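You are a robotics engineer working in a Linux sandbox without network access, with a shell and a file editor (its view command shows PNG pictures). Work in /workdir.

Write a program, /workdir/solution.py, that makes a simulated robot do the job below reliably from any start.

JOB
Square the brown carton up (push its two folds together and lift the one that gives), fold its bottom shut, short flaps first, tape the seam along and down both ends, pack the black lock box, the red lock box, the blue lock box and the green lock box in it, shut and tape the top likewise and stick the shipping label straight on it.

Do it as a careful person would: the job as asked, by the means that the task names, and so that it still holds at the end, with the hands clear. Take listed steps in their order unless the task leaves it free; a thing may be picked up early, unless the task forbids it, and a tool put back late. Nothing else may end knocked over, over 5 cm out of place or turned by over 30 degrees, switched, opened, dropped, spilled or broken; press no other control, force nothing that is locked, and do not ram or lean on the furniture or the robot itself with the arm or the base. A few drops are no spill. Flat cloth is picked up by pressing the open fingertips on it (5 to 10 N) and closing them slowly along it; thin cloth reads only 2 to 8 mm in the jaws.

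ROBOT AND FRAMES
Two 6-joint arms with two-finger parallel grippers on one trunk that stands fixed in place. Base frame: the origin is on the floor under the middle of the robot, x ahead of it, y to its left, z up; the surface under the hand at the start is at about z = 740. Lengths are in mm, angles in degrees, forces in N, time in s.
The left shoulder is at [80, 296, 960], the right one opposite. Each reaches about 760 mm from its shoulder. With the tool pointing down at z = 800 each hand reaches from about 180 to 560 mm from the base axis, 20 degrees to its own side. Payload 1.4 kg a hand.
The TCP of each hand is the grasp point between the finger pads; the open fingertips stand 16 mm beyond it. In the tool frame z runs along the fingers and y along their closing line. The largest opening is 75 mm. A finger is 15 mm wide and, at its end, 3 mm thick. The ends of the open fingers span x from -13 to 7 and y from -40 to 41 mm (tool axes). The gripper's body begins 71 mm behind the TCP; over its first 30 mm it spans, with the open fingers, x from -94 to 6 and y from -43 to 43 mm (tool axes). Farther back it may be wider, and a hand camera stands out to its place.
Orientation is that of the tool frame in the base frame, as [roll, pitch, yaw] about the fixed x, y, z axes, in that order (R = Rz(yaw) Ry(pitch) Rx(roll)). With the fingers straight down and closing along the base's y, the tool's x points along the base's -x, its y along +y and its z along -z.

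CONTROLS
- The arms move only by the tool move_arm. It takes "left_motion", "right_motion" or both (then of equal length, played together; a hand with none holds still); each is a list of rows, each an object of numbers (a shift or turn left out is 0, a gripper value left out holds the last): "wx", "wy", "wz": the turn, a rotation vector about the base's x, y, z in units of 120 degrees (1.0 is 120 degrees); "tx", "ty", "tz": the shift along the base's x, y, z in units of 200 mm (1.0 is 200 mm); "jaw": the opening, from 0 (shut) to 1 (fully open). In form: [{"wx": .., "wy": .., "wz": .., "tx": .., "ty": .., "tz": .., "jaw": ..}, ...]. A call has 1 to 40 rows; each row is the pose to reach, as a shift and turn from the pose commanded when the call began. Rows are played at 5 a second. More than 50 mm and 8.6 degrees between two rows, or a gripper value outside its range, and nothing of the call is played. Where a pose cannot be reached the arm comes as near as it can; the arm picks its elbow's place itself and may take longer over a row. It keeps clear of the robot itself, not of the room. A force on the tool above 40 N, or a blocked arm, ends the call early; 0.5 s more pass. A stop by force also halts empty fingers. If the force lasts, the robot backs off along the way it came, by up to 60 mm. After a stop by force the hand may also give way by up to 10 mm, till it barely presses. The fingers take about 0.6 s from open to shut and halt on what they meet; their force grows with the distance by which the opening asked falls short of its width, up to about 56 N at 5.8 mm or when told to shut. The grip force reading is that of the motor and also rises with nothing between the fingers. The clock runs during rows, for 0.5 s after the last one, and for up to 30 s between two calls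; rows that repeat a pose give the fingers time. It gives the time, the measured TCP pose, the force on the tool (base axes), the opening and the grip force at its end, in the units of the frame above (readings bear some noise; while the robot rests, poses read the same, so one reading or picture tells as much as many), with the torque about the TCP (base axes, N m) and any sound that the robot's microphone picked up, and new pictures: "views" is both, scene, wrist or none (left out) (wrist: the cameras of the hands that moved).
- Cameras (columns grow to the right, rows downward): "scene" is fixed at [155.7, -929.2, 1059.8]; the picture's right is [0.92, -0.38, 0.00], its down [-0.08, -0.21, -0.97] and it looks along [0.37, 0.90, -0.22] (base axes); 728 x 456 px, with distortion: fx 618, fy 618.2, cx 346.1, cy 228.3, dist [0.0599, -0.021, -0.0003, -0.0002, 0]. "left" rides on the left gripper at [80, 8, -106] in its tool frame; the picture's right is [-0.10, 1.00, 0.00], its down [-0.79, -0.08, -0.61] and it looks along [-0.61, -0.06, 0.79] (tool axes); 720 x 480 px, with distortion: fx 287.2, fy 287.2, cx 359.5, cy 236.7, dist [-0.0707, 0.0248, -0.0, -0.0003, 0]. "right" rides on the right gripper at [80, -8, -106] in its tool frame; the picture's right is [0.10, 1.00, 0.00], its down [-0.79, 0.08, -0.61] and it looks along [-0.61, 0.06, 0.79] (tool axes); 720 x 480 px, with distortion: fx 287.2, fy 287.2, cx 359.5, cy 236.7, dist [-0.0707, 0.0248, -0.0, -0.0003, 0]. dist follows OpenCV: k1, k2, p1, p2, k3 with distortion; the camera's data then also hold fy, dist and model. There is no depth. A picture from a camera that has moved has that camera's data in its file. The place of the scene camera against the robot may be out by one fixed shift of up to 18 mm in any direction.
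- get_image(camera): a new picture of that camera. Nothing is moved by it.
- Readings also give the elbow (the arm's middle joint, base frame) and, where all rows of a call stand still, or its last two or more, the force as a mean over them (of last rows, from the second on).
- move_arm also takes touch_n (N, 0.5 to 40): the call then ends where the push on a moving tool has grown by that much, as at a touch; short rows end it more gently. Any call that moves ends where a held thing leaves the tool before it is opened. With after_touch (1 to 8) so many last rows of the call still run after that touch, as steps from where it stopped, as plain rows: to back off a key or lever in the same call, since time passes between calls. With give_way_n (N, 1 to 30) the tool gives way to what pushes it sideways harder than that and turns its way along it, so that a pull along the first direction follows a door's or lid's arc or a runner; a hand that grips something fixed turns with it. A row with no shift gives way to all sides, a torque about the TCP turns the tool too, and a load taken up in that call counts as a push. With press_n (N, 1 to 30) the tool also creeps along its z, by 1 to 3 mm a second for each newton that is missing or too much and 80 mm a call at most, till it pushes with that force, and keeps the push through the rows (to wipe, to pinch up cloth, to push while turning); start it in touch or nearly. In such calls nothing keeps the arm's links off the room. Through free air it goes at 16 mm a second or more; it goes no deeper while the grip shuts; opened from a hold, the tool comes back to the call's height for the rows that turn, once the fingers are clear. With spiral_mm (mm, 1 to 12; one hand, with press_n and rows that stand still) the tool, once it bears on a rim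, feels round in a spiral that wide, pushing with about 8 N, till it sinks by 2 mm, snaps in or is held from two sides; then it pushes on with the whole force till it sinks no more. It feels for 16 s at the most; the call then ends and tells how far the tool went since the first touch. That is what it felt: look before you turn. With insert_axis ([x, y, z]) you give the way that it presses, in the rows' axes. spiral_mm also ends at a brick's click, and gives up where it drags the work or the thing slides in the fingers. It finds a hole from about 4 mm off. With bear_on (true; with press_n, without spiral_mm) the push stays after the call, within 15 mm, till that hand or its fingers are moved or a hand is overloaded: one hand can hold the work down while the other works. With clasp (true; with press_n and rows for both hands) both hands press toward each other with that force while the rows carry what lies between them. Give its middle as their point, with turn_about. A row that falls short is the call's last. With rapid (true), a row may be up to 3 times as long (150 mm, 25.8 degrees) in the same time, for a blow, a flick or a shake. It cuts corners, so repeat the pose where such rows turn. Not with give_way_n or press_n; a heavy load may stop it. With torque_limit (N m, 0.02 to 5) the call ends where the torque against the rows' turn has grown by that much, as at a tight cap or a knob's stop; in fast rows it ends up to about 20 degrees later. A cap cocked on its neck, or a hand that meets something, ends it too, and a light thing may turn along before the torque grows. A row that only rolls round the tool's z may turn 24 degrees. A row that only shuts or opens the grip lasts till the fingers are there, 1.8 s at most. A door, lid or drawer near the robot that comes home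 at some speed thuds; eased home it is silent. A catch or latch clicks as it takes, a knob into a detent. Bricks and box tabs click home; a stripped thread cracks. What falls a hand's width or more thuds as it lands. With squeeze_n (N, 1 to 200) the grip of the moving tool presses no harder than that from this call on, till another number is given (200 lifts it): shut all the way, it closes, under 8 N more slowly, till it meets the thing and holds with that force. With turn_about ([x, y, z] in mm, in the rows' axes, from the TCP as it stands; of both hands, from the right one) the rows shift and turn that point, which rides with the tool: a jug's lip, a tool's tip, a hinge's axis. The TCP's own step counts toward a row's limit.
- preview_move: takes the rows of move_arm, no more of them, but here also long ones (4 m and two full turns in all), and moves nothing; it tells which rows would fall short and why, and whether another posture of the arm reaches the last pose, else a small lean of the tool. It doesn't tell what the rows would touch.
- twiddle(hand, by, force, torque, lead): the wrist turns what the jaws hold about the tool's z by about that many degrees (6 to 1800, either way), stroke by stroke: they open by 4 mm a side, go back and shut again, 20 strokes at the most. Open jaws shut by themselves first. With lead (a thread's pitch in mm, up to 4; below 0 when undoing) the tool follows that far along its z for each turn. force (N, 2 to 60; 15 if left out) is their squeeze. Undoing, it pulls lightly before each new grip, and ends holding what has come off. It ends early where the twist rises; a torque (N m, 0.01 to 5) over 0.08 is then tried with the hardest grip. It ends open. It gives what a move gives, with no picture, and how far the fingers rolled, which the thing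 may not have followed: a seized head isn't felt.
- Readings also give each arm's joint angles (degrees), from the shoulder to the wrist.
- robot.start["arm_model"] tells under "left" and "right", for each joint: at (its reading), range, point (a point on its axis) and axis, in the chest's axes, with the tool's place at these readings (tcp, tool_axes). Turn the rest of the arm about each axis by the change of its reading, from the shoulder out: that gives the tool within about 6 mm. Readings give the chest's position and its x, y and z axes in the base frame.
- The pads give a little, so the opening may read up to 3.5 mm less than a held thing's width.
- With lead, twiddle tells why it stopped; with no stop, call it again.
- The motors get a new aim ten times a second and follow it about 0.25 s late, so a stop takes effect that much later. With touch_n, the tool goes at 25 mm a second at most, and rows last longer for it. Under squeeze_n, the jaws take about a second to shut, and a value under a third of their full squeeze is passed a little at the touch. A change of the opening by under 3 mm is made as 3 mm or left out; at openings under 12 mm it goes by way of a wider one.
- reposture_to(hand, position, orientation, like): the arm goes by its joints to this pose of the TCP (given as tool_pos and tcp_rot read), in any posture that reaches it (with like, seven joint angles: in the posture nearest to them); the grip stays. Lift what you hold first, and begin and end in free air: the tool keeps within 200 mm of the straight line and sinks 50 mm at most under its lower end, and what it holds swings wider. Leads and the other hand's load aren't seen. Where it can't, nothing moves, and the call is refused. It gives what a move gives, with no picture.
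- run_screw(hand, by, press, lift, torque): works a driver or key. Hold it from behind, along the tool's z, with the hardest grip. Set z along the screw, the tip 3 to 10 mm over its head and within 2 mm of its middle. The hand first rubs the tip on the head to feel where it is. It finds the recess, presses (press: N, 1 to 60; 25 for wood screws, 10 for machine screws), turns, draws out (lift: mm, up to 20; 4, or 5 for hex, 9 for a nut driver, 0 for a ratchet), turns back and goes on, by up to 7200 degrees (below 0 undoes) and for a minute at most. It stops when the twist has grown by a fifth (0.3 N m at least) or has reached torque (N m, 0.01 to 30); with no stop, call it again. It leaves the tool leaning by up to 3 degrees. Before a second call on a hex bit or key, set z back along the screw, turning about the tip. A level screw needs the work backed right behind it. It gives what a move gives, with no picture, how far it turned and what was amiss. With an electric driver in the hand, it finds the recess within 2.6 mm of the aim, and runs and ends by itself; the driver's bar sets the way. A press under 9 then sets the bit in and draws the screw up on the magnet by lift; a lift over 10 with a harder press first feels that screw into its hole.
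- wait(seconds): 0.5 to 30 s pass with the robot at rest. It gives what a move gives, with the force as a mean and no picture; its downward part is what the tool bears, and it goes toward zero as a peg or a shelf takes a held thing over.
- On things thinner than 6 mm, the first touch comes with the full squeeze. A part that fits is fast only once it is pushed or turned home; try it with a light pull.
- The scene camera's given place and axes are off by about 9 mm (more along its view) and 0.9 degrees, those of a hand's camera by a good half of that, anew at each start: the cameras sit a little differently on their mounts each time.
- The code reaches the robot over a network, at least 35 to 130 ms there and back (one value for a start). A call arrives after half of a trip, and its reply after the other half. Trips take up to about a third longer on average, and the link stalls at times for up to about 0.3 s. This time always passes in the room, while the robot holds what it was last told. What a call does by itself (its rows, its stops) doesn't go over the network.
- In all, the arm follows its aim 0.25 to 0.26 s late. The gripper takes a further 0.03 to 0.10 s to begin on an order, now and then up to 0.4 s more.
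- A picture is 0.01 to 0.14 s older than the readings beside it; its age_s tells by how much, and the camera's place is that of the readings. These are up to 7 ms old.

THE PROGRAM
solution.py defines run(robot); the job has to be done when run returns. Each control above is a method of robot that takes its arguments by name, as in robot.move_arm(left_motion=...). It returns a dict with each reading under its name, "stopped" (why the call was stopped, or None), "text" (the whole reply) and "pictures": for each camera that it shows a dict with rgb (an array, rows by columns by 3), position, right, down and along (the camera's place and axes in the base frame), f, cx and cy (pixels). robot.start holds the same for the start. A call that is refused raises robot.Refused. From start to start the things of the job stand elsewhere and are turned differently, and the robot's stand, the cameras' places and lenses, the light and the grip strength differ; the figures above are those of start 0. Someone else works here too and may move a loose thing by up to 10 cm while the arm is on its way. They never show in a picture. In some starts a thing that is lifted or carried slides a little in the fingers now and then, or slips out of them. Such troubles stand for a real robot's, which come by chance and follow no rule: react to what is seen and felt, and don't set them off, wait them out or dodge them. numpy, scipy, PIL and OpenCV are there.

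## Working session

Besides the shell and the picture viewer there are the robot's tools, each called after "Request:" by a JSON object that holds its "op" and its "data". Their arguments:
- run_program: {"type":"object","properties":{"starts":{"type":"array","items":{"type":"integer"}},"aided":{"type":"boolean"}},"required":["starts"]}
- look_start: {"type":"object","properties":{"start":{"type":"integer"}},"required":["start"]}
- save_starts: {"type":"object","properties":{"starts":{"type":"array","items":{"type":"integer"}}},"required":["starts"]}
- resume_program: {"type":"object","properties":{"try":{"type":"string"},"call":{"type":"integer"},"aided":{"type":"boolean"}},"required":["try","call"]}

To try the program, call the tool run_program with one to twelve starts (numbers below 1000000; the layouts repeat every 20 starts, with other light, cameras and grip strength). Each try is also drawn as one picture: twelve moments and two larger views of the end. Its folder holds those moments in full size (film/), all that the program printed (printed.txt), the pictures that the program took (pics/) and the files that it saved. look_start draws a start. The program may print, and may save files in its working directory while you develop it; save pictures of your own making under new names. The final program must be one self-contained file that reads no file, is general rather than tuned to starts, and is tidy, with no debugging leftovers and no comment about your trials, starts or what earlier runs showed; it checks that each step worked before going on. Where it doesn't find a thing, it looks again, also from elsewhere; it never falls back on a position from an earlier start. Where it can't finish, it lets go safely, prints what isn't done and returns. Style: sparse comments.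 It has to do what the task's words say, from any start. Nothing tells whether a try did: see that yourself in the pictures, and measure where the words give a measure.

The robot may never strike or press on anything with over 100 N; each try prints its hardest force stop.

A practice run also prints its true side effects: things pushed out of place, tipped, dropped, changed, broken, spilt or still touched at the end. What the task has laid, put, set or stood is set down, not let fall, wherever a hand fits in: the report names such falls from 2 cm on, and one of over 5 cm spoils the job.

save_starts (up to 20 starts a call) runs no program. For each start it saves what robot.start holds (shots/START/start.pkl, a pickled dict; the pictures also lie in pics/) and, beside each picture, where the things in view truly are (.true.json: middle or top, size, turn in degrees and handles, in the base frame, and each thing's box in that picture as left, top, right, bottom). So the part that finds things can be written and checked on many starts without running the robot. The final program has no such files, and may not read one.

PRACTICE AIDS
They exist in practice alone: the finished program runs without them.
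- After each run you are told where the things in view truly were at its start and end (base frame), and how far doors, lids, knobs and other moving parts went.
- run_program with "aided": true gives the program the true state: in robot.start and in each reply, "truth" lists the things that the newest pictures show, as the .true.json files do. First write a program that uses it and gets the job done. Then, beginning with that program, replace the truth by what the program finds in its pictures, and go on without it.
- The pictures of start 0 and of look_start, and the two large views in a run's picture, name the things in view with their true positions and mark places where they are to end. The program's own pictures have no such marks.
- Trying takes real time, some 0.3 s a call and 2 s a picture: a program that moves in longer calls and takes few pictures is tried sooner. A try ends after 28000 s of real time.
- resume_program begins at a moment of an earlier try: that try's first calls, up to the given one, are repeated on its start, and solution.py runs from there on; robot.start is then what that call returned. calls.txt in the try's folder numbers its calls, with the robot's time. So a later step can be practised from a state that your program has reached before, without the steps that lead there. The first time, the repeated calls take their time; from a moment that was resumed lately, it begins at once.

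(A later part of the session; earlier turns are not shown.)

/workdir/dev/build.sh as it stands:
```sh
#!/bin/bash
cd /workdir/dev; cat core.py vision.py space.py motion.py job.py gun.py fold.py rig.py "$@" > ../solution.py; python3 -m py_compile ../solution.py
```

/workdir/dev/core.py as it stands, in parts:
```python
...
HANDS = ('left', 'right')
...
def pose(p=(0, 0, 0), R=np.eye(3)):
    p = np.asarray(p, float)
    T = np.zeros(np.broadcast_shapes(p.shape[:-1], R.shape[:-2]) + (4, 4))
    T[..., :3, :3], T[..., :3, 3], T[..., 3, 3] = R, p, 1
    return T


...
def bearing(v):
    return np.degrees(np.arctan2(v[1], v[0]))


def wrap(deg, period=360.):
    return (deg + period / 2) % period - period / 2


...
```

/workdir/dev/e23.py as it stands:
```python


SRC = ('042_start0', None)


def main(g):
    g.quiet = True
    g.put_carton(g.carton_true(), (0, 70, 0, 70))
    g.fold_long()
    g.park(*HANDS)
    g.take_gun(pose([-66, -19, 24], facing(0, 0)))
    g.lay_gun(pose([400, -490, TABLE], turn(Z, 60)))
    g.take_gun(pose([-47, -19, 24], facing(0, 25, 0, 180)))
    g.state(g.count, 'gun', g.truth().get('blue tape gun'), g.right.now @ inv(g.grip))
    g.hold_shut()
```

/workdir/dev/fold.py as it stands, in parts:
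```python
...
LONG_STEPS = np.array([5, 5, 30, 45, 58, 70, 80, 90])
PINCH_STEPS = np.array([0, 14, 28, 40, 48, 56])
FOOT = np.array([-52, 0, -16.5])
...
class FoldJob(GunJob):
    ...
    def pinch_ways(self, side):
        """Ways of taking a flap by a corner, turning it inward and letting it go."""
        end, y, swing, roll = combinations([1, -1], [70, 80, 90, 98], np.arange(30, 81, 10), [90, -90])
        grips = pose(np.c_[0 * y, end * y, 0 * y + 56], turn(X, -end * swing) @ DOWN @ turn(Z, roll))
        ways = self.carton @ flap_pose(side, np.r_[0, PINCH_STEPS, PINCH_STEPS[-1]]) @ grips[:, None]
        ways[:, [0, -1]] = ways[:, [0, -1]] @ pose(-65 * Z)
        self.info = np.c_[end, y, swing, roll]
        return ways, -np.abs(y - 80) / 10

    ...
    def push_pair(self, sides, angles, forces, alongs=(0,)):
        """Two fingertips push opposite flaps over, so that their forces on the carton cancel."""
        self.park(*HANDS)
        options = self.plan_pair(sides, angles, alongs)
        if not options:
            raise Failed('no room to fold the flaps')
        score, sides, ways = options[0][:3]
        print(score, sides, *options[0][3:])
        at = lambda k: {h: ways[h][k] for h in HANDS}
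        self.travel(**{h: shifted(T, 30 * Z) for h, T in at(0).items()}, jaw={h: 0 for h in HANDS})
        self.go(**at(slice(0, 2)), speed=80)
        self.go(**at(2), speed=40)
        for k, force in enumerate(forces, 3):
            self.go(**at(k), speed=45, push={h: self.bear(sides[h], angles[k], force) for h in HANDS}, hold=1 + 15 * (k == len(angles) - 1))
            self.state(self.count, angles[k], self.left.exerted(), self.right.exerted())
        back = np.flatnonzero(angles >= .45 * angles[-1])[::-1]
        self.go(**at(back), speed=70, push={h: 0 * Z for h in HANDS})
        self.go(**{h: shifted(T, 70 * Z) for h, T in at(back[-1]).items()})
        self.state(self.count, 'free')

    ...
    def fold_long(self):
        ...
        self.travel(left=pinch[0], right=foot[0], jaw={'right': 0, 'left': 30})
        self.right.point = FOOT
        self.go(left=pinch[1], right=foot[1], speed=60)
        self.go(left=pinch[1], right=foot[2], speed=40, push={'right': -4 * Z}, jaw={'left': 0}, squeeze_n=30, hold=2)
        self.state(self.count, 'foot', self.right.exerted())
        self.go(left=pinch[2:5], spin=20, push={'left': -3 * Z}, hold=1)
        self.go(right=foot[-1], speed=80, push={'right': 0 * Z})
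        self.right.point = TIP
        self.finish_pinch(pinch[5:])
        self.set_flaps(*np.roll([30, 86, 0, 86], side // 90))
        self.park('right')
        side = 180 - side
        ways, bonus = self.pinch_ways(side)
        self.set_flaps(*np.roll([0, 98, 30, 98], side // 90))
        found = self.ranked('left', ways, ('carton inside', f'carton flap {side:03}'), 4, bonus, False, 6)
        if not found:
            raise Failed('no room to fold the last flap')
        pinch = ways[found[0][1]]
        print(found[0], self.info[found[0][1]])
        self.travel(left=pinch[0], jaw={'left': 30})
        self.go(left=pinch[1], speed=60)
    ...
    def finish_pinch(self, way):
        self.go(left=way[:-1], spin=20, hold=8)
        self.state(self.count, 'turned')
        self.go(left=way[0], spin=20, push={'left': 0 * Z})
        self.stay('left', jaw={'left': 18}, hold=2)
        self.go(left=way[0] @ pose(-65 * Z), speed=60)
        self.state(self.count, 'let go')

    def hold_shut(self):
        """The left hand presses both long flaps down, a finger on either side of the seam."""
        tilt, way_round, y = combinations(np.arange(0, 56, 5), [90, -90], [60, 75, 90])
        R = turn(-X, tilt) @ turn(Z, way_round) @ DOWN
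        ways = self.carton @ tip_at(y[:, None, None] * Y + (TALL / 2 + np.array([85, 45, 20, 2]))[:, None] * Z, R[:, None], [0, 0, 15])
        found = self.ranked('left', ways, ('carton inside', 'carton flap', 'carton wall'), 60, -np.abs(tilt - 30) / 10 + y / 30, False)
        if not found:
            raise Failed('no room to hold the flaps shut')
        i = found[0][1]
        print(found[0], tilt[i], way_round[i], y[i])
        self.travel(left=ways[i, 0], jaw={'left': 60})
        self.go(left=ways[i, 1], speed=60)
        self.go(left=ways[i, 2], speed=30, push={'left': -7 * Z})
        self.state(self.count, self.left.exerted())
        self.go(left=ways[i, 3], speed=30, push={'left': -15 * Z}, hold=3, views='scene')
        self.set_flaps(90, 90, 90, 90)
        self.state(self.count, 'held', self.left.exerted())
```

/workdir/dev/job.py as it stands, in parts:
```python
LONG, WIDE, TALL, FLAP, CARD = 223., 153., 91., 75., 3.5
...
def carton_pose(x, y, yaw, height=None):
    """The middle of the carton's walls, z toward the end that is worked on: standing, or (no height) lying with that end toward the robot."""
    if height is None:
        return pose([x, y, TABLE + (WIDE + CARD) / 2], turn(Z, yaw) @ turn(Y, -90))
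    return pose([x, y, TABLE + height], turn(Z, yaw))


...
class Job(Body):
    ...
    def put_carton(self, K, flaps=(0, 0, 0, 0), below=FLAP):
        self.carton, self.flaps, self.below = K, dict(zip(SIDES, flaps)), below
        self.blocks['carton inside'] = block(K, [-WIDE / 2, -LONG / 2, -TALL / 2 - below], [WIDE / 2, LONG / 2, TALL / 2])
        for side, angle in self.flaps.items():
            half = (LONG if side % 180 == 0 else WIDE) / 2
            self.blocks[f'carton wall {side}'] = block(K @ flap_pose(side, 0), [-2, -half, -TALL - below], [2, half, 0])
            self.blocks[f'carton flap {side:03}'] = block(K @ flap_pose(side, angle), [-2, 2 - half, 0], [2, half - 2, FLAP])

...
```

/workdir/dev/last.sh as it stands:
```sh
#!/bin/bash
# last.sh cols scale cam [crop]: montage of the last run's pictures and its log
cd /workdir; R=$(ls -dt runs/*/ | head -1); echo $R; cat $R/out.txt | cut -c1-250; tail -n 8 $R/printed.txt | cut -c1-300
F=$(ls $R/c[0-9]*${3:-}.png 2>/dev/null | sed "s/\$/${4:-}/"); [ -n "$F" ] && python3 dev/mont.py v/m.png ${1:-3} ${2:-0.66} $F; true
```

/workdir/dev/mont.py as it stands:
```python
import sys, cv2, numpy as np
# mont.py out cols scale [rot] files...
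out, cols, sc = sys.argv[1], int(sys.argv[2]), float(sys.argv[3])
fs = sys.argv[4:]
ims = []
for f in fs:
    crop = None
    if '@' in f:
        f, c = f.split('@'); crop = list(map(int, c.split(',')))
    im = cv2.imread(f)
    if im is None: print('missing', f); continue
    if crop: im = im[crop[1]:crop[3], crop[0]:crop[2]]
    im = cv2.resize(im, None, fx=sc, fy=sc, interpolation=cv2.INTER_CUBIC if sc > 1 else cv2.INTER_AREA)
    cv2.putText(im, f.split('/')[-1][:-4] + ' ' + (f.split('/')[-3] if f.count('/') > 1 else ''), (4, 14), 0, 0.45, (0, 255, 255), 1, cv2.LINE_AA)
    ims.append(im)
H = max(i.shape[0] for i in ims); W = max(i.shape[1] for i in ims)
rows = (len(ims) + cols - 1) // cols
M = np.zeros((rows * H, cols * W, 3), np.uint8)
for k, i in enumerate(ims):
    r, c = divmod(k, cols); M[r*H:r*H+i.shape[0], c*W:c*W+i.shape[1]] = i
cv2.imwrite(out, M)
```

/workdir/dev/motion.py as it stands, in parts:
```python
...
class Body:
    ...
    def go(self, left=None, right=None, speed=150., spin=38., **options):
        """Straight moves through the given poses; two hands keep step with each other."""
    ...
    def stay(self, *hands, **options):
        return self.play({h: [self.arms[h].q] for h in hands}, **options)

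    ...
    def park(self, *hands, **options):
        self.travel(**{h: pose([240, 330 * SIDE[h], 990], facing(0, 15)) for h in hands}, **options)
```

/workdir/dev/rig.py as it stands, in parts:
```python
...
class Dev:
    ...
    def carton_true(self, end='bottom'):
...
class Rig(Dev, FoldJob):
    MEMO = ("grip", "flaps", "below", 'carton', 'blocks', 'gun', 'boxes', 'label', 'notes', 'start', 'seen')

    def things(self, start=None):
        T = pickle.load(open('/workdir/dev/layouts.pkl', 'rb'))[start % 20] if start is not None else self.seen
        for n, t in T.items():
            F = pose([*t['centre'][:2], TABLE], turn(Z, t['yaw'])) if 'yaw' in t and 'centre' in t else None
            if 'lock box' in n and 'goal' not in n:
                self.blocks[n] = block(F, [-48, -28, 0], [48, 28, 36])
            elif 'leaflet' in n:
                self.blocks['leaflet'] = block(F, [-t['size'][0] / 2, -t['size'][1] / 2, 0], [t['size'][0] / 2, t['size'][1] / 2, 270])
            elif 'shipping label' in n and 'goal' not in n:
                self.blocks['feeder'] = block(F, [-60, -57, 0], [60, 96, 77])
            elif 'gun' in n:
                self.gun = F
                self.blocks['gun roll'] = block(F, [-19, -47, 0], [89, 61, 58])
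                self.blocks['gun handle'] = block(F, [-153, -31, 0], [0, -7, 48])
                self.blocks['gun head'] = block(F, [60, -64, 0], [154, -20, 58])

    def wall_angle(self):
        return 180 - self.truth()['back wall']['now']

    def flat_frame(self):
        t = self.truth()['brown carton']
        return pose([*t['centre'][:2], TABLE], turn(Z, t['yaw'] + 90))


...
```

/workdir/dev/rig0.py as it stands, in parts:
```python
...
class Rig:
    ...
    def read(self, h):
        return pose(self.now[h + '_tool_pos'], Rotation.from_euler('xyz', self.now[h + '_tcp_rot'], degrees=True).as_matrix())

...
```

View /workdir/v/m.png

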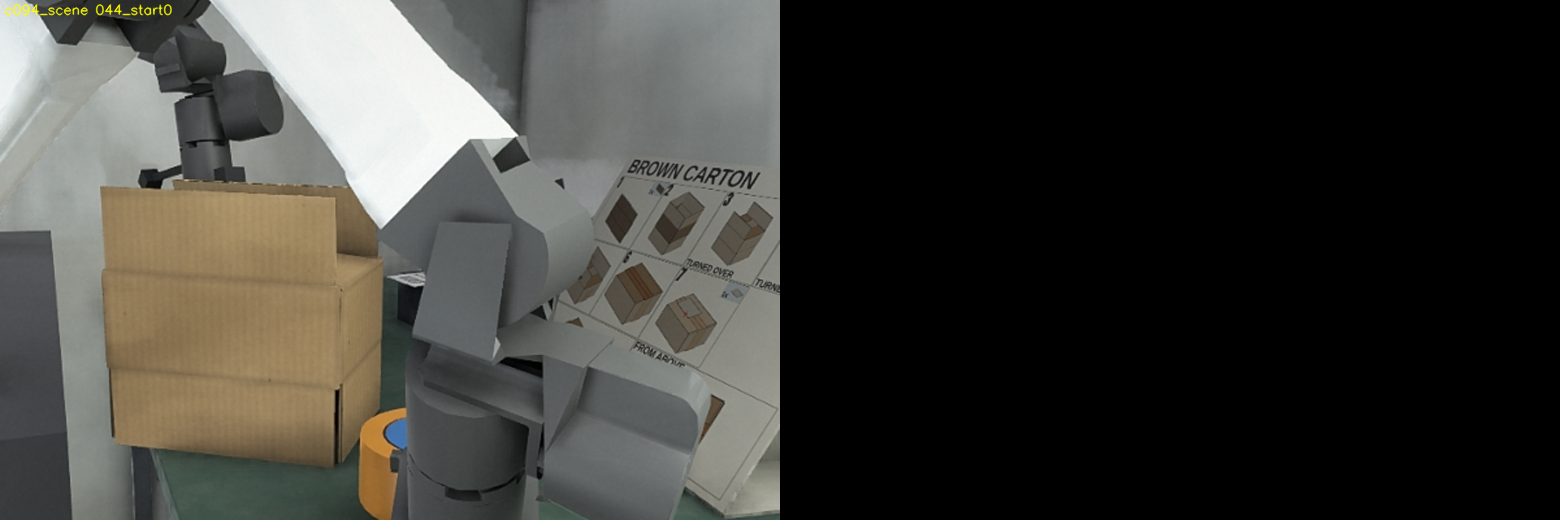

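```bash
cd /workdir; python3 - <<'E'
s=open('dev/fold.py').read()
s=s.replace("self.finish_pinch(pinch[5:])","self.finish_pinch(pinch)")
s=s.replace("""        self.go(left=way[:-1], spin=20, hold=8)
""","""        self.go(left=way[5:7], spin=20, hold=8)
""")
s=s.replace("""        self.go(left=way[0], spin=20, push={'left': 0 * Z})
        self.stay('left', jaw={'left': 18}, hold=2)
        self.go(left=way[0] @ pose(-65 * Z), speed=60)
""","""        self.go(left=way[5:2:-1], spin=25, push={'left': 0 * Z})
        self.stay('left', jaw={'left': 26}, hold=2)
        self.go(left=way[7], speed=60)
""")
s=s.replace("np.r_[0, PINCH_STEPS, PINCH_STEPS[-1]]","np.r_[0, PINCH_STEPS, PINCH_STEPS[2]]").replace("PINCH_STEPS = np.array([0, 14, 28,","PINCH_STEPS = np.array([0, 15, 30,")
s=s.replace("""        self.park(*HANDS)
        options = self.plan_pair""","""        self.park(*HANDS)
        self.locate()
        options = self.plan_pair""").replace("""        self.park(*HANDS)
        options = self.plan_long""","""        self.park(*HANDS)
        self.locate()
        options = self.plan_long""").replace("""        self.park('right')
""","""        self.park('right')
        self.locate()
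""").replace("""either side of the seam.\"\"\"
""","""either side of the seam.\"\"\"
        self.locate()
""")
open('dev/fold.py','w').write(s)
s=open('dev/rig.py').read()
s=s.replace("""    def wall_angle(self):""","""    def locate(self):
        K = self.carton_true(getattr(self, 'end', 'bottom'))
        if K is not None and K[2, 2] > .9:
            self.put_carton(carton_pose(*K[:2, 3], wrap(bearing(K[:3, 1]) - 90, 180), TALL / 2 + self.below), list(self.flaps.values()), self.below)

    def wall_angle(self):""").replace('MEMO = ("grip",','MEMO = ("end", "grip",')
open('dev/rig.py','w').write(s)
E
dev/build.sh e23.py; python3 dev/dry.py 46 | grep -v '^    ' | grep -v '^ \['
```

```text
resumed 46 135.7
44.781366719725646 0 [ 1 80 80 90] [-10 -90 -10 -10]
(13.14563387628915, 95) [ -1  98  80 -90]
25.91183412101983 {'left': 180, 'right': 0} 0 [ 0. 45.  0.  0.] [-30.   30.  330.    0.5]
(18.0, 41) 30 -90 90
```

Request:
{"op": "resume_program", "data": {"try": "042_start0", "call": 46, "aided": true}}

```text
start 0: the program ran to its end; ended at 247 s after 48 calls; force stops 0; side effects: ct carton back bottom is still touched; ct gun is still touched; ct carton front bottom is still touched; picture: runs/045_start0/film.png
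truly, at the start (base frame, mm): brown carton middle [415.0, -91.0, 742.0], turned -110.0 degrees; black lock box middle [336.0, 121.0, 758.0], turned -149.0 degrees; brown carton inside top [378.0, -78.0, 818.0], turned -110.0 degrees; red lock box middle [314.0, 288.0, 758.0], turned 158.0 degrees; blue lock box middle [522.0, 112.0, 758.0], turned 165.0 degrees; green lock box middle [478.0, 234.0, 758.0], turned -9.0 degrees; shipping label middle [679.0, 115.0, 815.0], turned -83.0 degrees; brown carton front bottom flap middle [336.0, -63.0, 742.0], turned to 0.0 degrees (shut 90.0, open 0.0); brown carton left bottom flap middle [352.0, -31.0, 748.0], turned to 0.0 degrees (shut 90.0, open 0.0); brown carton back bottom flap middle [286.0, -204.0, 751.0], turned to 0.0 degrees (shut 90.0, open 0.0); brown carton left wall middle [427.0, -58.0, 748.0], turned to 2.0 degrees (shut 90.0, open 0.0); brown carton back wall middle [365.0, -232.0, 751.0], turned to 178.0 degrees (shut 90.0, open 0.0); brown carton right bottom flap middle [278.0, -239.0, 744.0], turned to -0.0 degrees (shut 90.0, open 0.0); brown carton right wall middle [353.0, -266.0, 744.0], turned to 2.0 degrees (shut 90.0, open 0.0); brown carton left top flap middle [502.0, -85.0, 748.0], turned to 0.0 degrees (shut 90.0, open 0.0); brown carton front top flap middle [494.0, -120.0, 742.0], turned to 0.0 degrees (shut 90.0, open 0.0)
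truly, at the end (base frame, mm): brown carton middle [338.0, -153.0, 861.0], turned -65.0 degrees; black lock box middle [336.0, 121.0, 758.0], turned -149.0 degrees; red lock box middle [314.0, 288.0, 758.0], turned 158.0 degrees; blue lock box middle [522.0, 112.0, 758.0], turned 165.0 degrees; shipping label middle [679.0, 115.0, 815.0], turned -83.0 degrees; brown carton left bottom flap middle [376.0, -53.0, 903.0], turned to 90.0 degrees (shut 90.0, open 0.0); brown carton left wall middle [360.0, -19.0, 861.0], turned to 89.9 degrees (shut 90.0, open 0.0); blue tape gun middle [398.0, -481.0, 802.0], turned 60.0 degrees; brown carton back bottom flap middle [443.0, -103.0, 907.0], turned to 90.3 degrees (shut 90.0, open 0.0); brown carton front bottom flap middle [352.0, -146.0, 942.0], turned to 23.4 degrees (shut 90.0, open 0.0); brown carton back wall middle [477.0, -87.0, 861.0], turned to 90.1 degrees (shut 90.0, open 0.0); brown carton left top flap middle [360.0, -19.0, 781.0], turned to 0.0 degrees (shut 90.0, open 0.0); brown carton right bottom flap middle [439.0, -186.0, 903.0], turned to 90.0 degrees (shut 90.0, open 0.0); brown carton front top flap middle [337.0, -153.0, 778.0], turned to -2.2 degrees (shut 90.0, open 0.0); brown carton right wall middle [456.0, -221.0, 861.0], turned to 89.9 degrees (shut 90.0, open 0.0); brown carton right top flap middle [456.0, -221.0, 782.0], turned to -0.0 degrees (shut 90.0, open 0.0)
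truly, parts that move: brown carton front bottom flap turns from 90 (shut) to 0 (open) degrees: 0 at the start, -2.3 to 49.4 on the way, 23.4 at the end; brown carton left bottom flap turns from 90 (shut) to 0 (open) degrees: 0 at the start, 0 to 100.6 on the way, 90 at the end; brown carton back bottom flap turns from 90 (shut) to 0 (open) degrees: 0 at the start, -0.1 to 90.3 on the way, 90.3 at the end; brown carton left wall turns from 90 (shut) to 0 (open) degrees: 2 at the start, 2 to 90 on the way, 89.9 at the end; brown carton back wall turns from 90 (shut) to 0 (open) degrees: 178 at the start, 90 to 178 on the way, 90.1 at the end; brown carton right bottom flap turns from 90 (shut) to 0 (open) degrees: -0 at the start, -0 to 95.3 on the way, 90 at the end; brown carton right wall turns from 90 (shut) to 0 (open) degrees: 2 at the start, 2 to 90 on the way, 89.9 at the end; brown carton left top flap turns from 90 (shut) to 0 (open) degrees: 0 at the start, 0 to 0 on the way, 0 at the end
```

```bash
cd /workdir; dev/last.sh 2 1.3 _scene "@60,0,660,400" | head -60
```

```text
runs/045_start0/
resumed 46 135.7
44.810277366341566 0 [ 1 80 80 90] [-10 -90   0 -20]
     50 foot [-0.2 -0.6 -3.5] K [ 401.3 -121.5  861.3] yaw 25.4 lb=101 rb=95 rw=88
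     53 turned K [ 400.6 -120.5  861.3] yaw 25.6 bb=55 lb=86 rb=88 rw=89
     56 let go K [ 400.4 -121.5  861.3] yaw 25.3 bb=26 lb=81 rb=86 rw=89
(12.973046212932342, 95) [ -1  98  80 -90]
     62 turned K [ 404.3 -132.   869.9] yaw 21.7 z [0.03, 0.06, 1.0] bb=20 fb=49 lb=87 rb=86 rw=89
     65 let go K [ 398.7 -126.5  861.3] yaw 21.9 bb=20 fb=22 lb=83 rb=82 rw=90
25.867235095367302 {'left': 0, 'right': 180} 0 [  0. -45.   0.   0.] [ 20.  -15.  270.    0.5]
     70 45 [-4.6 -3.8 -4.3] [ 5.3  3.2 -7.4] K [ 399.3 -124.9  861.3] yaw 22.0 bb=24 bt=4 fb=24 lb=83 rb=83 rw=90
     71 58 [-6.  -3.8 -6.5] [ 6.7  3.  -8.5] K [ 400.  -124.7  861.3] yaw 22.1 bb=26 bt=4 fb=26 ft=-3 lb=84 rb=84 rw=90
     72 70 [-4.9 -4.8 -7.9] [ 6.6  2.9 -9.7] K [ 400.5 -124.5  861.3] yaw 21.9 bb=30 bt=5 fb=29 ft=-3 lb=84 rb=84 rw=90
     73 80 [-4.4 -1.3 -5.7] [  5.3   2.8 -11.7] K [ 403.4 -123.2  861.1] yaw 22.1 bb=62 bt=7 fb=42 ft=-5 lb=88 rb=88 rw=90
     74 90 [-3.5  0.8 -5.4] [  3.9   3.  -16.7] K [ 411. -120.  860.] yaw 22.1 bb=90 bt=13 fb=49 ft=-11 lb=90 rb=90 rw=90
     76 free K [ 412.5 -121.3  861.3] yaw 22.8 bb=49 fb=26 lb=87 rb=87 rw=90
     90 gun {'name': 'blue tape gun', 'centre': [398.0, -481.0, 802.0], 'size': [307.0, 125.0, 58.0], 'yaw': 60.0, 'tilt': 1, 'foot_top_z': [771.0, 832.0], 'handles': [[366.0, -571.0, 801.0]]} [[   0.5   -0.9    0.   400.5]
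 [   0.9    0.5   -0.  -487.9]
 [   0.     0.     1.   771.2]
 [   0.     0.     0.     1. ]] K [ 412.5 -121.3  861.3] yaw 22.8 fb=26 lb=87 rb=87 rw=90
(18.0, 41) 30 -90 90
     93 [-0.1  0.6 -4.9] K [ 403.7 -120.   862.9] yaw 25.5 bb=82 fb=26 lb=89 rb=89
     94 held [  0.2  -0.4 -15.5] K [ 407.6 -119.9  861.3] yaw 25.4 bb=90 bt=4 fb=23 lb=90 rb=90
```

```bash
cd /workdir && ls && ls dev && wc -l dev/*.py && cat dev/core.py
```

```text
__pycache__
dev
pics
runs
shots
solution.py
start0
v
bound.pkl
build.sh
cal0.pkl
cal1.pkl
cal11.pkl
camerr.py
chk.py
chk2.py
core.py
core_old.py
dry.py
e1.py
e10.py
e11.py
e12.py
e13.py
e14.py
e15.py
e16.py
e17.py
e18.py
e19.py
e2.py
e20.py
e21.py
e22.py
e23.py
e3.py
e4.py
e5.py
e6.py
e7.py
e8.py
e9.py
e_cal.py
fit1.py
fold.py
fr.py
gun.py
job.py
job_clasp_old.py
kin0.py
kp.py
last.sh
lay.py
lib.py
mont.py
motion.py
motion_old.py
pick_cal.py
pv.py
pv2.py
pv3.py
r1.py
r2.py
r3.py
r4.py
r5.py
rig.py
rig0.py
sfm.py
space.py
t_ik.py
t_sp.py
t_sp2.py
vision.py
    30 dev/camerr.py
    11 dev/chk.py
    17 dev/chk2.py
   189 dev/core.py
   166 dev/core_old.py
    41 dev/dry.py
    18 dev/e1.py
    12 dev/e10.py
    29 dev/e11.py
    28 dev/e12.py
    11 dev/e13.py
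    24 dev/e14.py
    18 dev/e15.py
    21 dev/e16.py
    18 dev/e17.py
    22 dev/e18.py
    32 dev/e19.py
    26 dev/e2.py
    15 dev/e20.py
    25 dev/e21.py
    23 dev/e22.py
    15 dev/e23.py
    19 dev/e3.py
    25 dev/e4.py
    19 dev/e5.py
    36 dev/e6.py
    19 dev/e7.py
    27 dev/e8.py
    24 dev/e9.py
    26 dev/e_cal.py
    55 dev/fit1.py
   160 dev/fold.py
    18 dev/fr.py
    58 dev/gun.py
   225 dev/job.py
    34 dev/job_clasp_old.py
    19 dev/kin0.py
    15 dev/kp.py
    23 dev/lay.py
    67 dev/lib.py
    21 dev/mont.py
   238 dev/motion.py
   167 dev/motion_old.py
    11 dev/pick_cal.py
    13 dev/pv.py
    27 dev/pv2.py
    28 dev/pv3.py
    15 dev/r1.py
    22 dev/r2.py
    22 dev/r3.py
     9 dev/r4.py
    10 dev/r5.py
   156 dev/rig.py
   170 dev/rig0.py
    84 dev/sfm.py
    50 dev/space.py
    23 dev/t_ik.py
    14 dev/t_sp.py
    22 dev/t_sp2.py
   193 dev/vision.py
  2955 total
import numpy as np
import cv2
from scipy.optimize import least_squares
from scipy.spatial.transform import Rotation

HANDS = ('left', 'right')
X, Y, Z = np.eye(3)
norm = np.linalg.norm


def unit(v):
    return np.asarray(v, float) / norm(v, axis=-1, keepdims=True)


def turn(axis, deg=None):
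    v = np.asarray(axis, float) if deg is None else unit(axis) * np.asarray(deg, float)[..., None]
    return Rotation.from_rotvec(v.reshape(-1, 3), degrees=True).as_matrix().reshape(v.shape + (3,))


def rotvec(R):
    return Rotation.from_matrix(R.reshape(-1, 3, 3)).as_rotvec(degrees=True).reshape(R.shape[:-1])


def pose(p=(0, 0, 0), R=np.eye(3)):
    p = np.asarray(p, float)
    T = np.zeros(np.broadcast_shapes(p.shape[:-1], R.shape[:-2]) + (4, 4))
    T[..., :3, :3], T[..., :3, 3], T[..., 3, 3] = R, p, 1
    return T


def inv(T):
    R = T[..., :3, :3].swapaxes(-1, -2)
    return pose(-(R @ T[..., :3, 3:])[..., 0], R)


def apply(T, pts):
    pts = np.asarray(pts, float)
    if T.ndim == 2:
        return pts @ T[:3, :3].T + T[:3, 3]
    return (T[..., :3, :3] @ pts[..., None])[..., 0] + T[..., :3, 3]


def shifted(T, d):
    return pose(T[..., :3, 3] + d, T[..., :3, :3])


def blend(A, B, a):
    a = np.asarray(a, float)[..., None]
    return pose(A[:3, 3] * (1 - a) + B[:3, 3] * a, turn(a * rotvec(B[:3, :3] @ A[:3, :3].T)) @ A[:3, :3])


def apart(A, B):
    cos = ((A[..., :3, :3] * B[..., :3, :3]).sum((-1, -2)) - 1) / 2
    return norm(A[..., :3, 3] - B[..., :3, 3], axis=-1), np.degrees(np.arccos(np.clip(cos, -1, 1)))


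def axes(z, x=None, y=None):
    z = unit(z)
    if x is not None:
        y = np.cross(z, x)
    x = unit(np.cross(y, z))
    return np.c_[x, np.cross(z, x), z]


def heading(deg):
    return np.array([np.cos(np.radians(deg)), np.sin(np.radians(deg)), 0.])


def bearing(v):
    return np.degrees(np.arctan2(v[1], v[0]))


def wrap(deg, period=360.):
    return (deg + period / 2) % period - period / 2


def combinations(*values):
    return [a.ravel() for a in np.meshgrid(*values, indexing='ij')]


DOWN = axes(-Z, x=-X)
LOW = np.array([-148., -88, 2, -88, 2, -118])
HIGH = np.array([173., 118, 175, 88, 178, 118])
SIDE = {'left': 1., 'right': -1.}
WRIST_TO_TCP = np.array([44., 0., 166.3])


def hinge(p, k, deg):
    T = np.zeros(np.shape(deg) + (4, 4))
    i, j = (k + 1) % 3, (k + 2) % 3
    T[..., i, i] = T[..., j, j] = np.cos(np.radians(deg))
    T[..., j, i] = np.sin(np.radians(deg))
    T[..., i, j] = -T[..., j, i]
    T[..., k, k], T[..., :3, 3], T[..., 3, 3] = 1, p, 1
    return T


FLANGE = pose(R=turn(Y, 90)) @ pose(WRIST_TO_TCP)


def chain(hand, q):
    """The frames of an arm's six links and of its tool."""
    s, q = SIDE[hand], np.moveaxis(q, -1, 0)
    out = [hinge([60, 300 * s, 960], 2, -s * q[0])]
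    for joint in (([20, 0, 0], 1, q[1]), ([0, 0, 264], 1, q[2] - 90), ([245, 0, 60], 1, q[3]),
                  ([74, 0, 0], 2, s * (q[4] - 90)), ([0, 0, 0], 0, -s * q[5])):
        out.append(out[-1] @ hinge(*joint))
    return out + [out[-1] @ FLANGE]


def fk(hand, q):
    return chain(hand, q)[-1]


def ik(hand, T):
    """Joint angles for a tool pose, and by how much (mm) the arm could still stretch."""
    s = SIDE[hand]
    x, y, z = np.moveaxis(apply(T, -WRIST_TO_TCP) - [60, 300 * s, 960], -1, 0)
    yaw = np.arctan2(y, x)
    L = hinge(0, 2, -np.degrees(yaw)) @ T
    side = np.arcsin(np.clip(L[..., 1, 2], -1, 1))
    pitch = np.arctan2(-L[..., 2, 2], L[..., 0, 2])
    roll = np.arctan2(L[..., 1, 0], L[..., 1, 1])
    r, z = np.hypot(x, y) - 20 - 74 * np.cos(pitch), z + 74 * np.sin(pitch)
    d, fore = np.hypot(r, z), np.hypot(245, 60)
    spare = 264 + fore - d
    d = np.clip(d, 20, 264 + fore)
    q1 = np.arctan2(r, z) - np.arccos(np.clip((264 ** 2 + d * d - fore ** 2) / (528 * d), -1, 1))
    q2 = np.arccos(np.clip((d * d - 264 ** 2 - fore ** 2) / (528 * fore), -1, 1)) + np.arctan2(60, 245)
    q = np.degrees(np.stack([-s * yaw, q1, q2, wrap(pitch - q1 - q2 + np.pi / 2, 2 * np.pi), np.pi / 2 + s * side, -s * roll], -1))
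    return q, spare


LINK_MASSES = ((1, [0, 0, 132], 1.47), (2, [122, 0, 50], .98), (3, [50, 0, 20], .47), (4, [20, 0, 0], .4),
               (5, [90, 0, 0], .5), (6, [80, 0, -106], .08))


def joint_axes(hand, frames):
    s = SIDE[hand]
    local = (-s * Z, Y, Y, Y, s * Z, -s * X)
    return np.stack([T[..., :3, :3] @ a for T, a in zip(frames, local)], -2), np.stack([T[..., :3, 3] for T in frames[:6]], -2)


def weight_torques(hand, q, load=None):
    frames = chain(hand, q)
    A, O = joint_axes(hand, frames)
    tau = 0
    for link, centre, mass in LINK_MASSES + ((load,) if load else ()):
        r = apply(frames[link], centre)[..., None, :] - O
        tau = tau + 9.81e-3 * mass * (A[..., 1] * r[..., 0] - A[..., 0] * r[..., 1]) * (np.arange(6) <= link)
    return tau


class ArmModel:
    """Maps motor readings to true poses: joint offsets (6), camera mount (6), joint give per N m (6), base (6)."""
    MEAN = np.array([0.] * 12 + [0, .05, .05, .5, .9, 1.] + [0, -.9, 0, 0, 0, 0])
    SPREAD = np.array([3, 2, 2, 4, 3, 6] + [.5] * 3 + [3.5] * 3 + [1e-3, .04, .08, .3, .4, .3] + [.5, .5, 1e-3] + [30.] * 3)

    def __init__(self, hand):
        self.hand = hand
        self.par = self.MEAN.copy()
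        self.load = None

    def base(self):
        foot = pose([60, 300 * SIDE[self.hand], 960])
        return foot @ pose(self.par[21:], turn(self.par[18:21])) @ inv(foot)

    def error(self, q):
        return self.par[:6] + self.par[12:18] * weight_torques(self.hand, q, self.load)

    def placed(self, q):
        return self.base() @ fk(self.hand, q + self.error(q))

    def true(self, read):
        return self.placed(ik(self.hand, read)[0])

    def joints(self, true):
        q = ik(self.hand, inv(self.base()) @ true)[0]
        return q - self.error(q - self.par[:6])

    def room(self, true):
        """Degrees left to the nearest joint limit; negative where the pose is out of reach."""
        q, spare = ik(self.hand, inv(self.base()) @ true)
        q = q - self.par[:6]
        return np.min([(q - LOW).min(-1), (HIGH - q).min(-1), np.where(spare < 0, spare - 8, 99), q[..., 2] - 22], 0)

    def camera(self, read, told):
        mount = inv(read) @ told
        return self.true(read) @ mount @ pose(self.par[9:12], turn(self.par[6:9]))
```

```bash
cd /workdir && cat dev/motion.py
```

```text
STIFFNESS = np.array([80., 80, 80, 10, 10, 10])
STICTION = np.array([.25, .7, .6, .65, .6, .45])
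TIP = np.array([-1.5, 0, 16.5])


class Failed(Exception):
    pass


class Stopped(Failed):
    pass


def facing(yaw=0, tilt=0, side=0, roll=0):
    """Tool axes: fingers down, tilted forward, swung to the left, rolled, and all that turned about the vertical."""
    return turn(Z, yaw) @ turn(X, side) @ turn(-Y, tilt) @ DOWN @ turn(Z, roll)


def tip_at(p, R, point=TIP):
    return pose(p, R) @ pose(-np.asarray(point, float))


class Arm(ArmModel):
    """An arm's wanted joints, with the leads that make up for joint friction and for the force to be exerted."""

    def __init__(self, hand, read):
        super().__init__(hand)
        self.read = self.aim = read
        self.q = ik(hand, read)[0]
        self.lead, self.push, self.point = np.zeros(6), np.zeros(3), TIP
        self.width, self.held = 75., np.zeros((0, 4))

    @property
    def now(self):
        q = ik(self.hand, self.read)[0]
        return self.placed(q - self.par[12:18] * (self.lever(q) @ self.push))

    @property
    def goal(self):
        return self.placed(self.q)

    @property
    def tip(self):
        return apply(self.now, self.point)

    def balls(self, T, width=None):
        return balls(self.hand, T, np.r_[hand_balls(self.hand, self.width if width is None else width), self.held])

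    def lever(self, q):
        frames = chain(self.hand, q)
        A, O = joint_axes(self.hand, frames)
        return np.cross(A, apply(frames[6], self.point) - O) / 1000

    def borne(self, q):
        return weight_torques(self.hand, q) - weight_torques(self.hand, q, self.load) if self.load else 0

    def step(self, q, push):
        self.lead = np.clip(self.lead + 2 * (q - self.q), -.8 * STICTION, .8 * STICTION)
        self.q, self.push = q, push
        torque = self.lever(q) @ push
        ahead = np.degrees((torque + self.borne(q)) / STIFFNESS) + self.par[12:18] * torque
        return fk(self.hand, np.clip(q + self.lead + ahead, LOW, HIGH))

    def exerted(self):
        """The force on the surroundings, from how far the joints trail their aim."""
        q = ik(self.hand, self.read)[0]
        torque = STIFFNESS * np.radians(ik(self.hand, self.aim)[0] - q - self.lead) - self.borne(q)
        w = 1 / (STIFFNESS * np.radians(STICTION))
        return np.linalg.lstsq(self.lever(q) * w[:, None], torque * w, rcond=None)[0]

    def rest(self):
        self.aim, self.q = self.read, ik(self.hand, self.read)[0]
        self.lead, self.push = np.zeros(6), np.zeros(3)

    def within_reach(self, T):
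        room = self.room(T)
        if room.min() < 0:
            raise Failed(f'the {self.hand} hand cannot reach {T[room.argmin(), :3, 3].round()}')
        return self.joints(T)


class Body:
    """Both arms, moved in the true base frame."""

    def __init__(self, robot):
        self.robot, self.reply = robot, robot.start
        self.arms = {h: Arm(h, self.reading(h)) for h in HANDS}
        self.left, self.right = self.arms['left'], self.arms['right']
        self.blocks = dict(FURNITURE)

    def reading(self, h):
        return pose(self.reply[h + '_tool_pos'], Rotation.from_euler('xyz', self.reply[h + '_tcp_rot'], degrees=True).as_matrix())

    def take(self, reply):
        self.reply = reply
        for h, arm in self.arms.items():
            arm.read, arm.width = self.reading(h), reply[h + '_gripper_width']

    def view(self, h):
        arm = self.arms[h]
        view = View(self.reply['pictures'][h], h, arm.read, arm.width)
        view.T = arm.camera(view.read, view.told)
        return view

    def other(self, h):
        return self.right if h == 'left' else self.left

    def arm_gap(self, left, right, widths=(None, None)):
        """Room between the arms, both as they truly stand and as the robot's own guard reckons."""
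        pairs = list(zip((self.left, self.right), (left, right), widths))
        true = [arm.balls(T, w) for arm, T, w in pairs]
        read = [arm.balls(fk(arm.hand, arm.joints(T)), w) for arm, T, w in pairs]
        return np.minimum(ball_gap(*true[0], *true[1]), ball_gap(*guarded(*read[0]), *guarded(*read[1])) - 10)

    def clearance(self, h, T, skip=(), width=None, alone=False):
        P, r = self.arms[h].balls(T, width)
        gaps = [block_gap(P[..., 4:, :], r[4:], *b) for name, b in self.blocks.items() if not name.startswith(skip)]
        gaps.append(ball_gap(P[..., :4, :], r[:4], P[..., 9:, :], r[9:]) + 10)
        if not alone:
            gaps.append(ball_gap(*guarded(P, r), *guarded(*self.other(h).balls(self.other(h).goal))) - 15)
        return np.min(gaps, 0)

    def play(self, paths, jaw=None, push=None, hold=0, views=None, **options):
        n = max(len(p) for p in paths.values())
        aims = {}
        for h, path in paths.items():
            arm = self.arms[h]
            before, after = arm.push, np.asarray((push or {}).get(h, arm.push), float)
            aims[h] = [arm.step(path[min(i, len(path) - 1)], before + (after - before) * min(1, (i + 1) / n)) for i in range(n + hold)]
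        rows, last = [], {h: self.arms[h].aim for h in paths}
        for i in range(n + hold):
            parts = int(max(max(np.array(apart(last[h], aims[h][i])) / [49, 8.4]) for h in paths)) + 1
            rows += [{h: blend(last[h], aims[h][i], (k + 1) / parts) for h in paths} for k in range(parts)]
            last = rows[-1]
        for k in range(0, len(rows), 40):
            args = dict(options, views=views) if views and k + 40 >= len(rows) else dict(options)
            for h in paths:
                arm, args[h + '_motion'] = self.arms[h], []
                A = arm.aim
                for row in rows[k:k + 40]:
                    arm.aim = T = row[h]
                    v = np.r_[rotvec(T[:3, :3] @ A[:3, :3].T) / 120, (T[:3, 3] - A[:3, 3]) / 200]
                    args[h + '_motion'].append(dict(zip(('wx', 'wy', 'wz', 'tx', 'ty', 'tz'), map(float, v))))
                    if h in (jaw or {}):
                        args[h + '_motion'][-1]['jaw'] = float(np.clip(jaw[h] / 75, 0, 1))
            self.take(self.robot.move_arm(**args))
            if self.reply['stopped'] or any('out of reach' in key for key in self.reply):
                for h in paths:
                    self.arms[h].rest()
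                raise Stopped(self.reply['stopped'] or 'an arm fell short of its aim')

    def go(self, left=None, right=None, speed=150., spin=38., **options):
        """Straight moves through the given poses; two hands keep step with each other."""
        goals = {h: np.concatenate([[self.arms[h].goal], np.reshape(g, (-1, 4, 4))]) for h, g in zip(HANDS, (left, right)) if g is not None}
        steps = [apart(g[:-1], g[1:]) for g in goals.values()]
        times = np.r_[0, np.cumsum(np.max([np.maximum(d / speed, a / spin) for d, a in steps], 0) + 1e-4)]
        at = np.interp(np.linspace(0, times[-1], int(5 * times[-1]) + 2)[1:], times, np.arange(len(times)))
        index = np.minimum(at.astype(int), len(times) - 2)
        return self.play({h: self.arms[h].within_reach(np.array([blend(g[i], g[i + 1], a - i) for i, a in zip(index, at)]))
                          for h, g in goals.items()}, **options)

    def stay(self, *hands, **options):
        return self.play({h: [self.arms[h].q] for h in hands}, **options)

    def between(self, h, a, b, speed=230., spin=40.):
        T = fk(h, np.linspace(a, b, 11))
        d, turned = apart(T[:-1], T[1:])
        return np.linspace(a, b, int(50 * max(d.max() / speed, turned.max() / spin)) + 2)[1:]

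    def route(self, h, goal, skip=(), width=None):
        for margin in (22, 12, 5):
            path = self.search(h, goal, skip, width, margin)
            if path is not None:
                return path
        raise Failed(f'no free way for the {h} hand to {goal[:3, 3].round()}')

    def search(self, h, goal, skip, width, margin):
        """The shortest free way in joint space over at most two out of many random stops."""
        arm, rng = self.arms[h], np.random.default_rng(margin)
        ends = np.array([arm.goal, goal])
        a, b = arm.q, arm.within_reach(ends[1:])[0]
        clear = lambda q: self.clearance(h, arm.placed(q), skip, width)
        need = min(margin, clear(np.array([a, b])).min() - 3)
        if clear(self.between(h, a, b, 80, 20)).min() >= need:
            return self.between(h, a, b)

        def passable(A, B):
            A, B = np.broadcast_arrays(A, B)
            ok = np.ones(len(A), bool)
            for t in (8, 1, 15, 4, 12, 2, 6, 10, 14, 3, 5, 7, 9, 11, 13):
                if ok.any():
                    ok[ok] = clear(A[ok] + (B - A)[ok] * t / 16) >= need
            return ok

        T = blend(*ends, np.clip(rng.uniform(-.6, 1.6, 240), 0, 1))
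        shift = rng.uniform(0, 160, (240, 1)) * Z - rng.uniform(0, 70, (240, 1)) * T[:, :3, 2] + rng.normal(0, 35, (240, 3))
        T = pose(T[:, :3, 3] + shift, turn(rng.normal(0, 8, (240, 3))) @ T[:, :3, :3])
        loose = a + (b - a) * rng.random((120, 1)) + rng.normal(0, 1, (120, 6)) * rng.uniform(5, 35, (120, 1))
        stops = np.r_[arm.joints(T[arm.room(T) > 0]), loose[((loose > LOW + 5) & (loose < HIGH - 8)).all(1) & (loose[:, 2] > 25)]]
        stops = stops[clear(stops) > need]
        A, B = np.r_[[a], stops[passable(a, stops)]], np.r_[[b], stops[passable(b, stops)]]
        far = lambda d: norm(d * [2, 2, 1.5, 1, 1, .7], axis=-1)
        order = np.argsort((far(A - a)[:, None] + far(A[:, None] - B) + far(B - b)).ravel())
        for part in (order[:80], order[80:1600:12], rng.permutation(order)[:200]):
            i, j = np.divmod(part, len(B))
            ok = passable(A[i], B[j])
            for p, q in zip(A[i[ok]], B[j[ok]]):
                legs = [leg for leg in ((a, p), (p, q), (q, b)) if far(leg[0] - leg[1]) > 0]
                if all(clear(self.between(h, *leg, 80, 20)).min() >= need - 2 for leg in legs):
                    return np.concatenate([self.between(h, *leg) for leg in legs])
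        return None

    def travel(self, left=None, right=None, skip=(), **options):
        """Free moves round all known things; both hands at once where their ways stay apart."""
        goals = {h: g for h, g in zip(HANDS, (left, right)) if g is not None}
        widths = {h: max(self.arms[h].width, options.get('jaw', {}).get(h, 0)) for h in goals}
        if len(goals) == 1:
            return self.play({h: self.route(h, g, skip, widths[h]) for h, g in goals.items()}, **options)
        first = max(HANDS, key=lambda h: self.clearance(h, goals[h], skip))
        second, arm = self.other(first).hand, self.arms[first]
        paths, q = {first: self.route(first, goals[first], skip, widths[first])}, arm.q
        try:
            arm.q = paths[first][-1]
            paths[second] = self.route(second, goals[second], skip, widths[second])
        finally:
            arm.q = q
        for delay in range(0, len(paths[first]) + 4, 4):
            both = {first: paths[first], second: np.r_[np.tile(self.arms[second].q, (delay, 1)), paths[second]]}
            rows = np.arange(max(map(len, both.values())))
            gap = self.arm_gap(*[self.arms[h].placed(both[h][np.minimum(rows, len(both[h]) - 1)]) for h in HANDS])
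            if gap.min() >= min(25, gap[0], gap[-1]) - 2:
                break
        return self.play(both, **options)

    def park(self, *hands, **options):
        self.travel(**{h: pose([240, 330 * SIDE[h], 990], facing(0, 15)) for h in hands}, **options)
```

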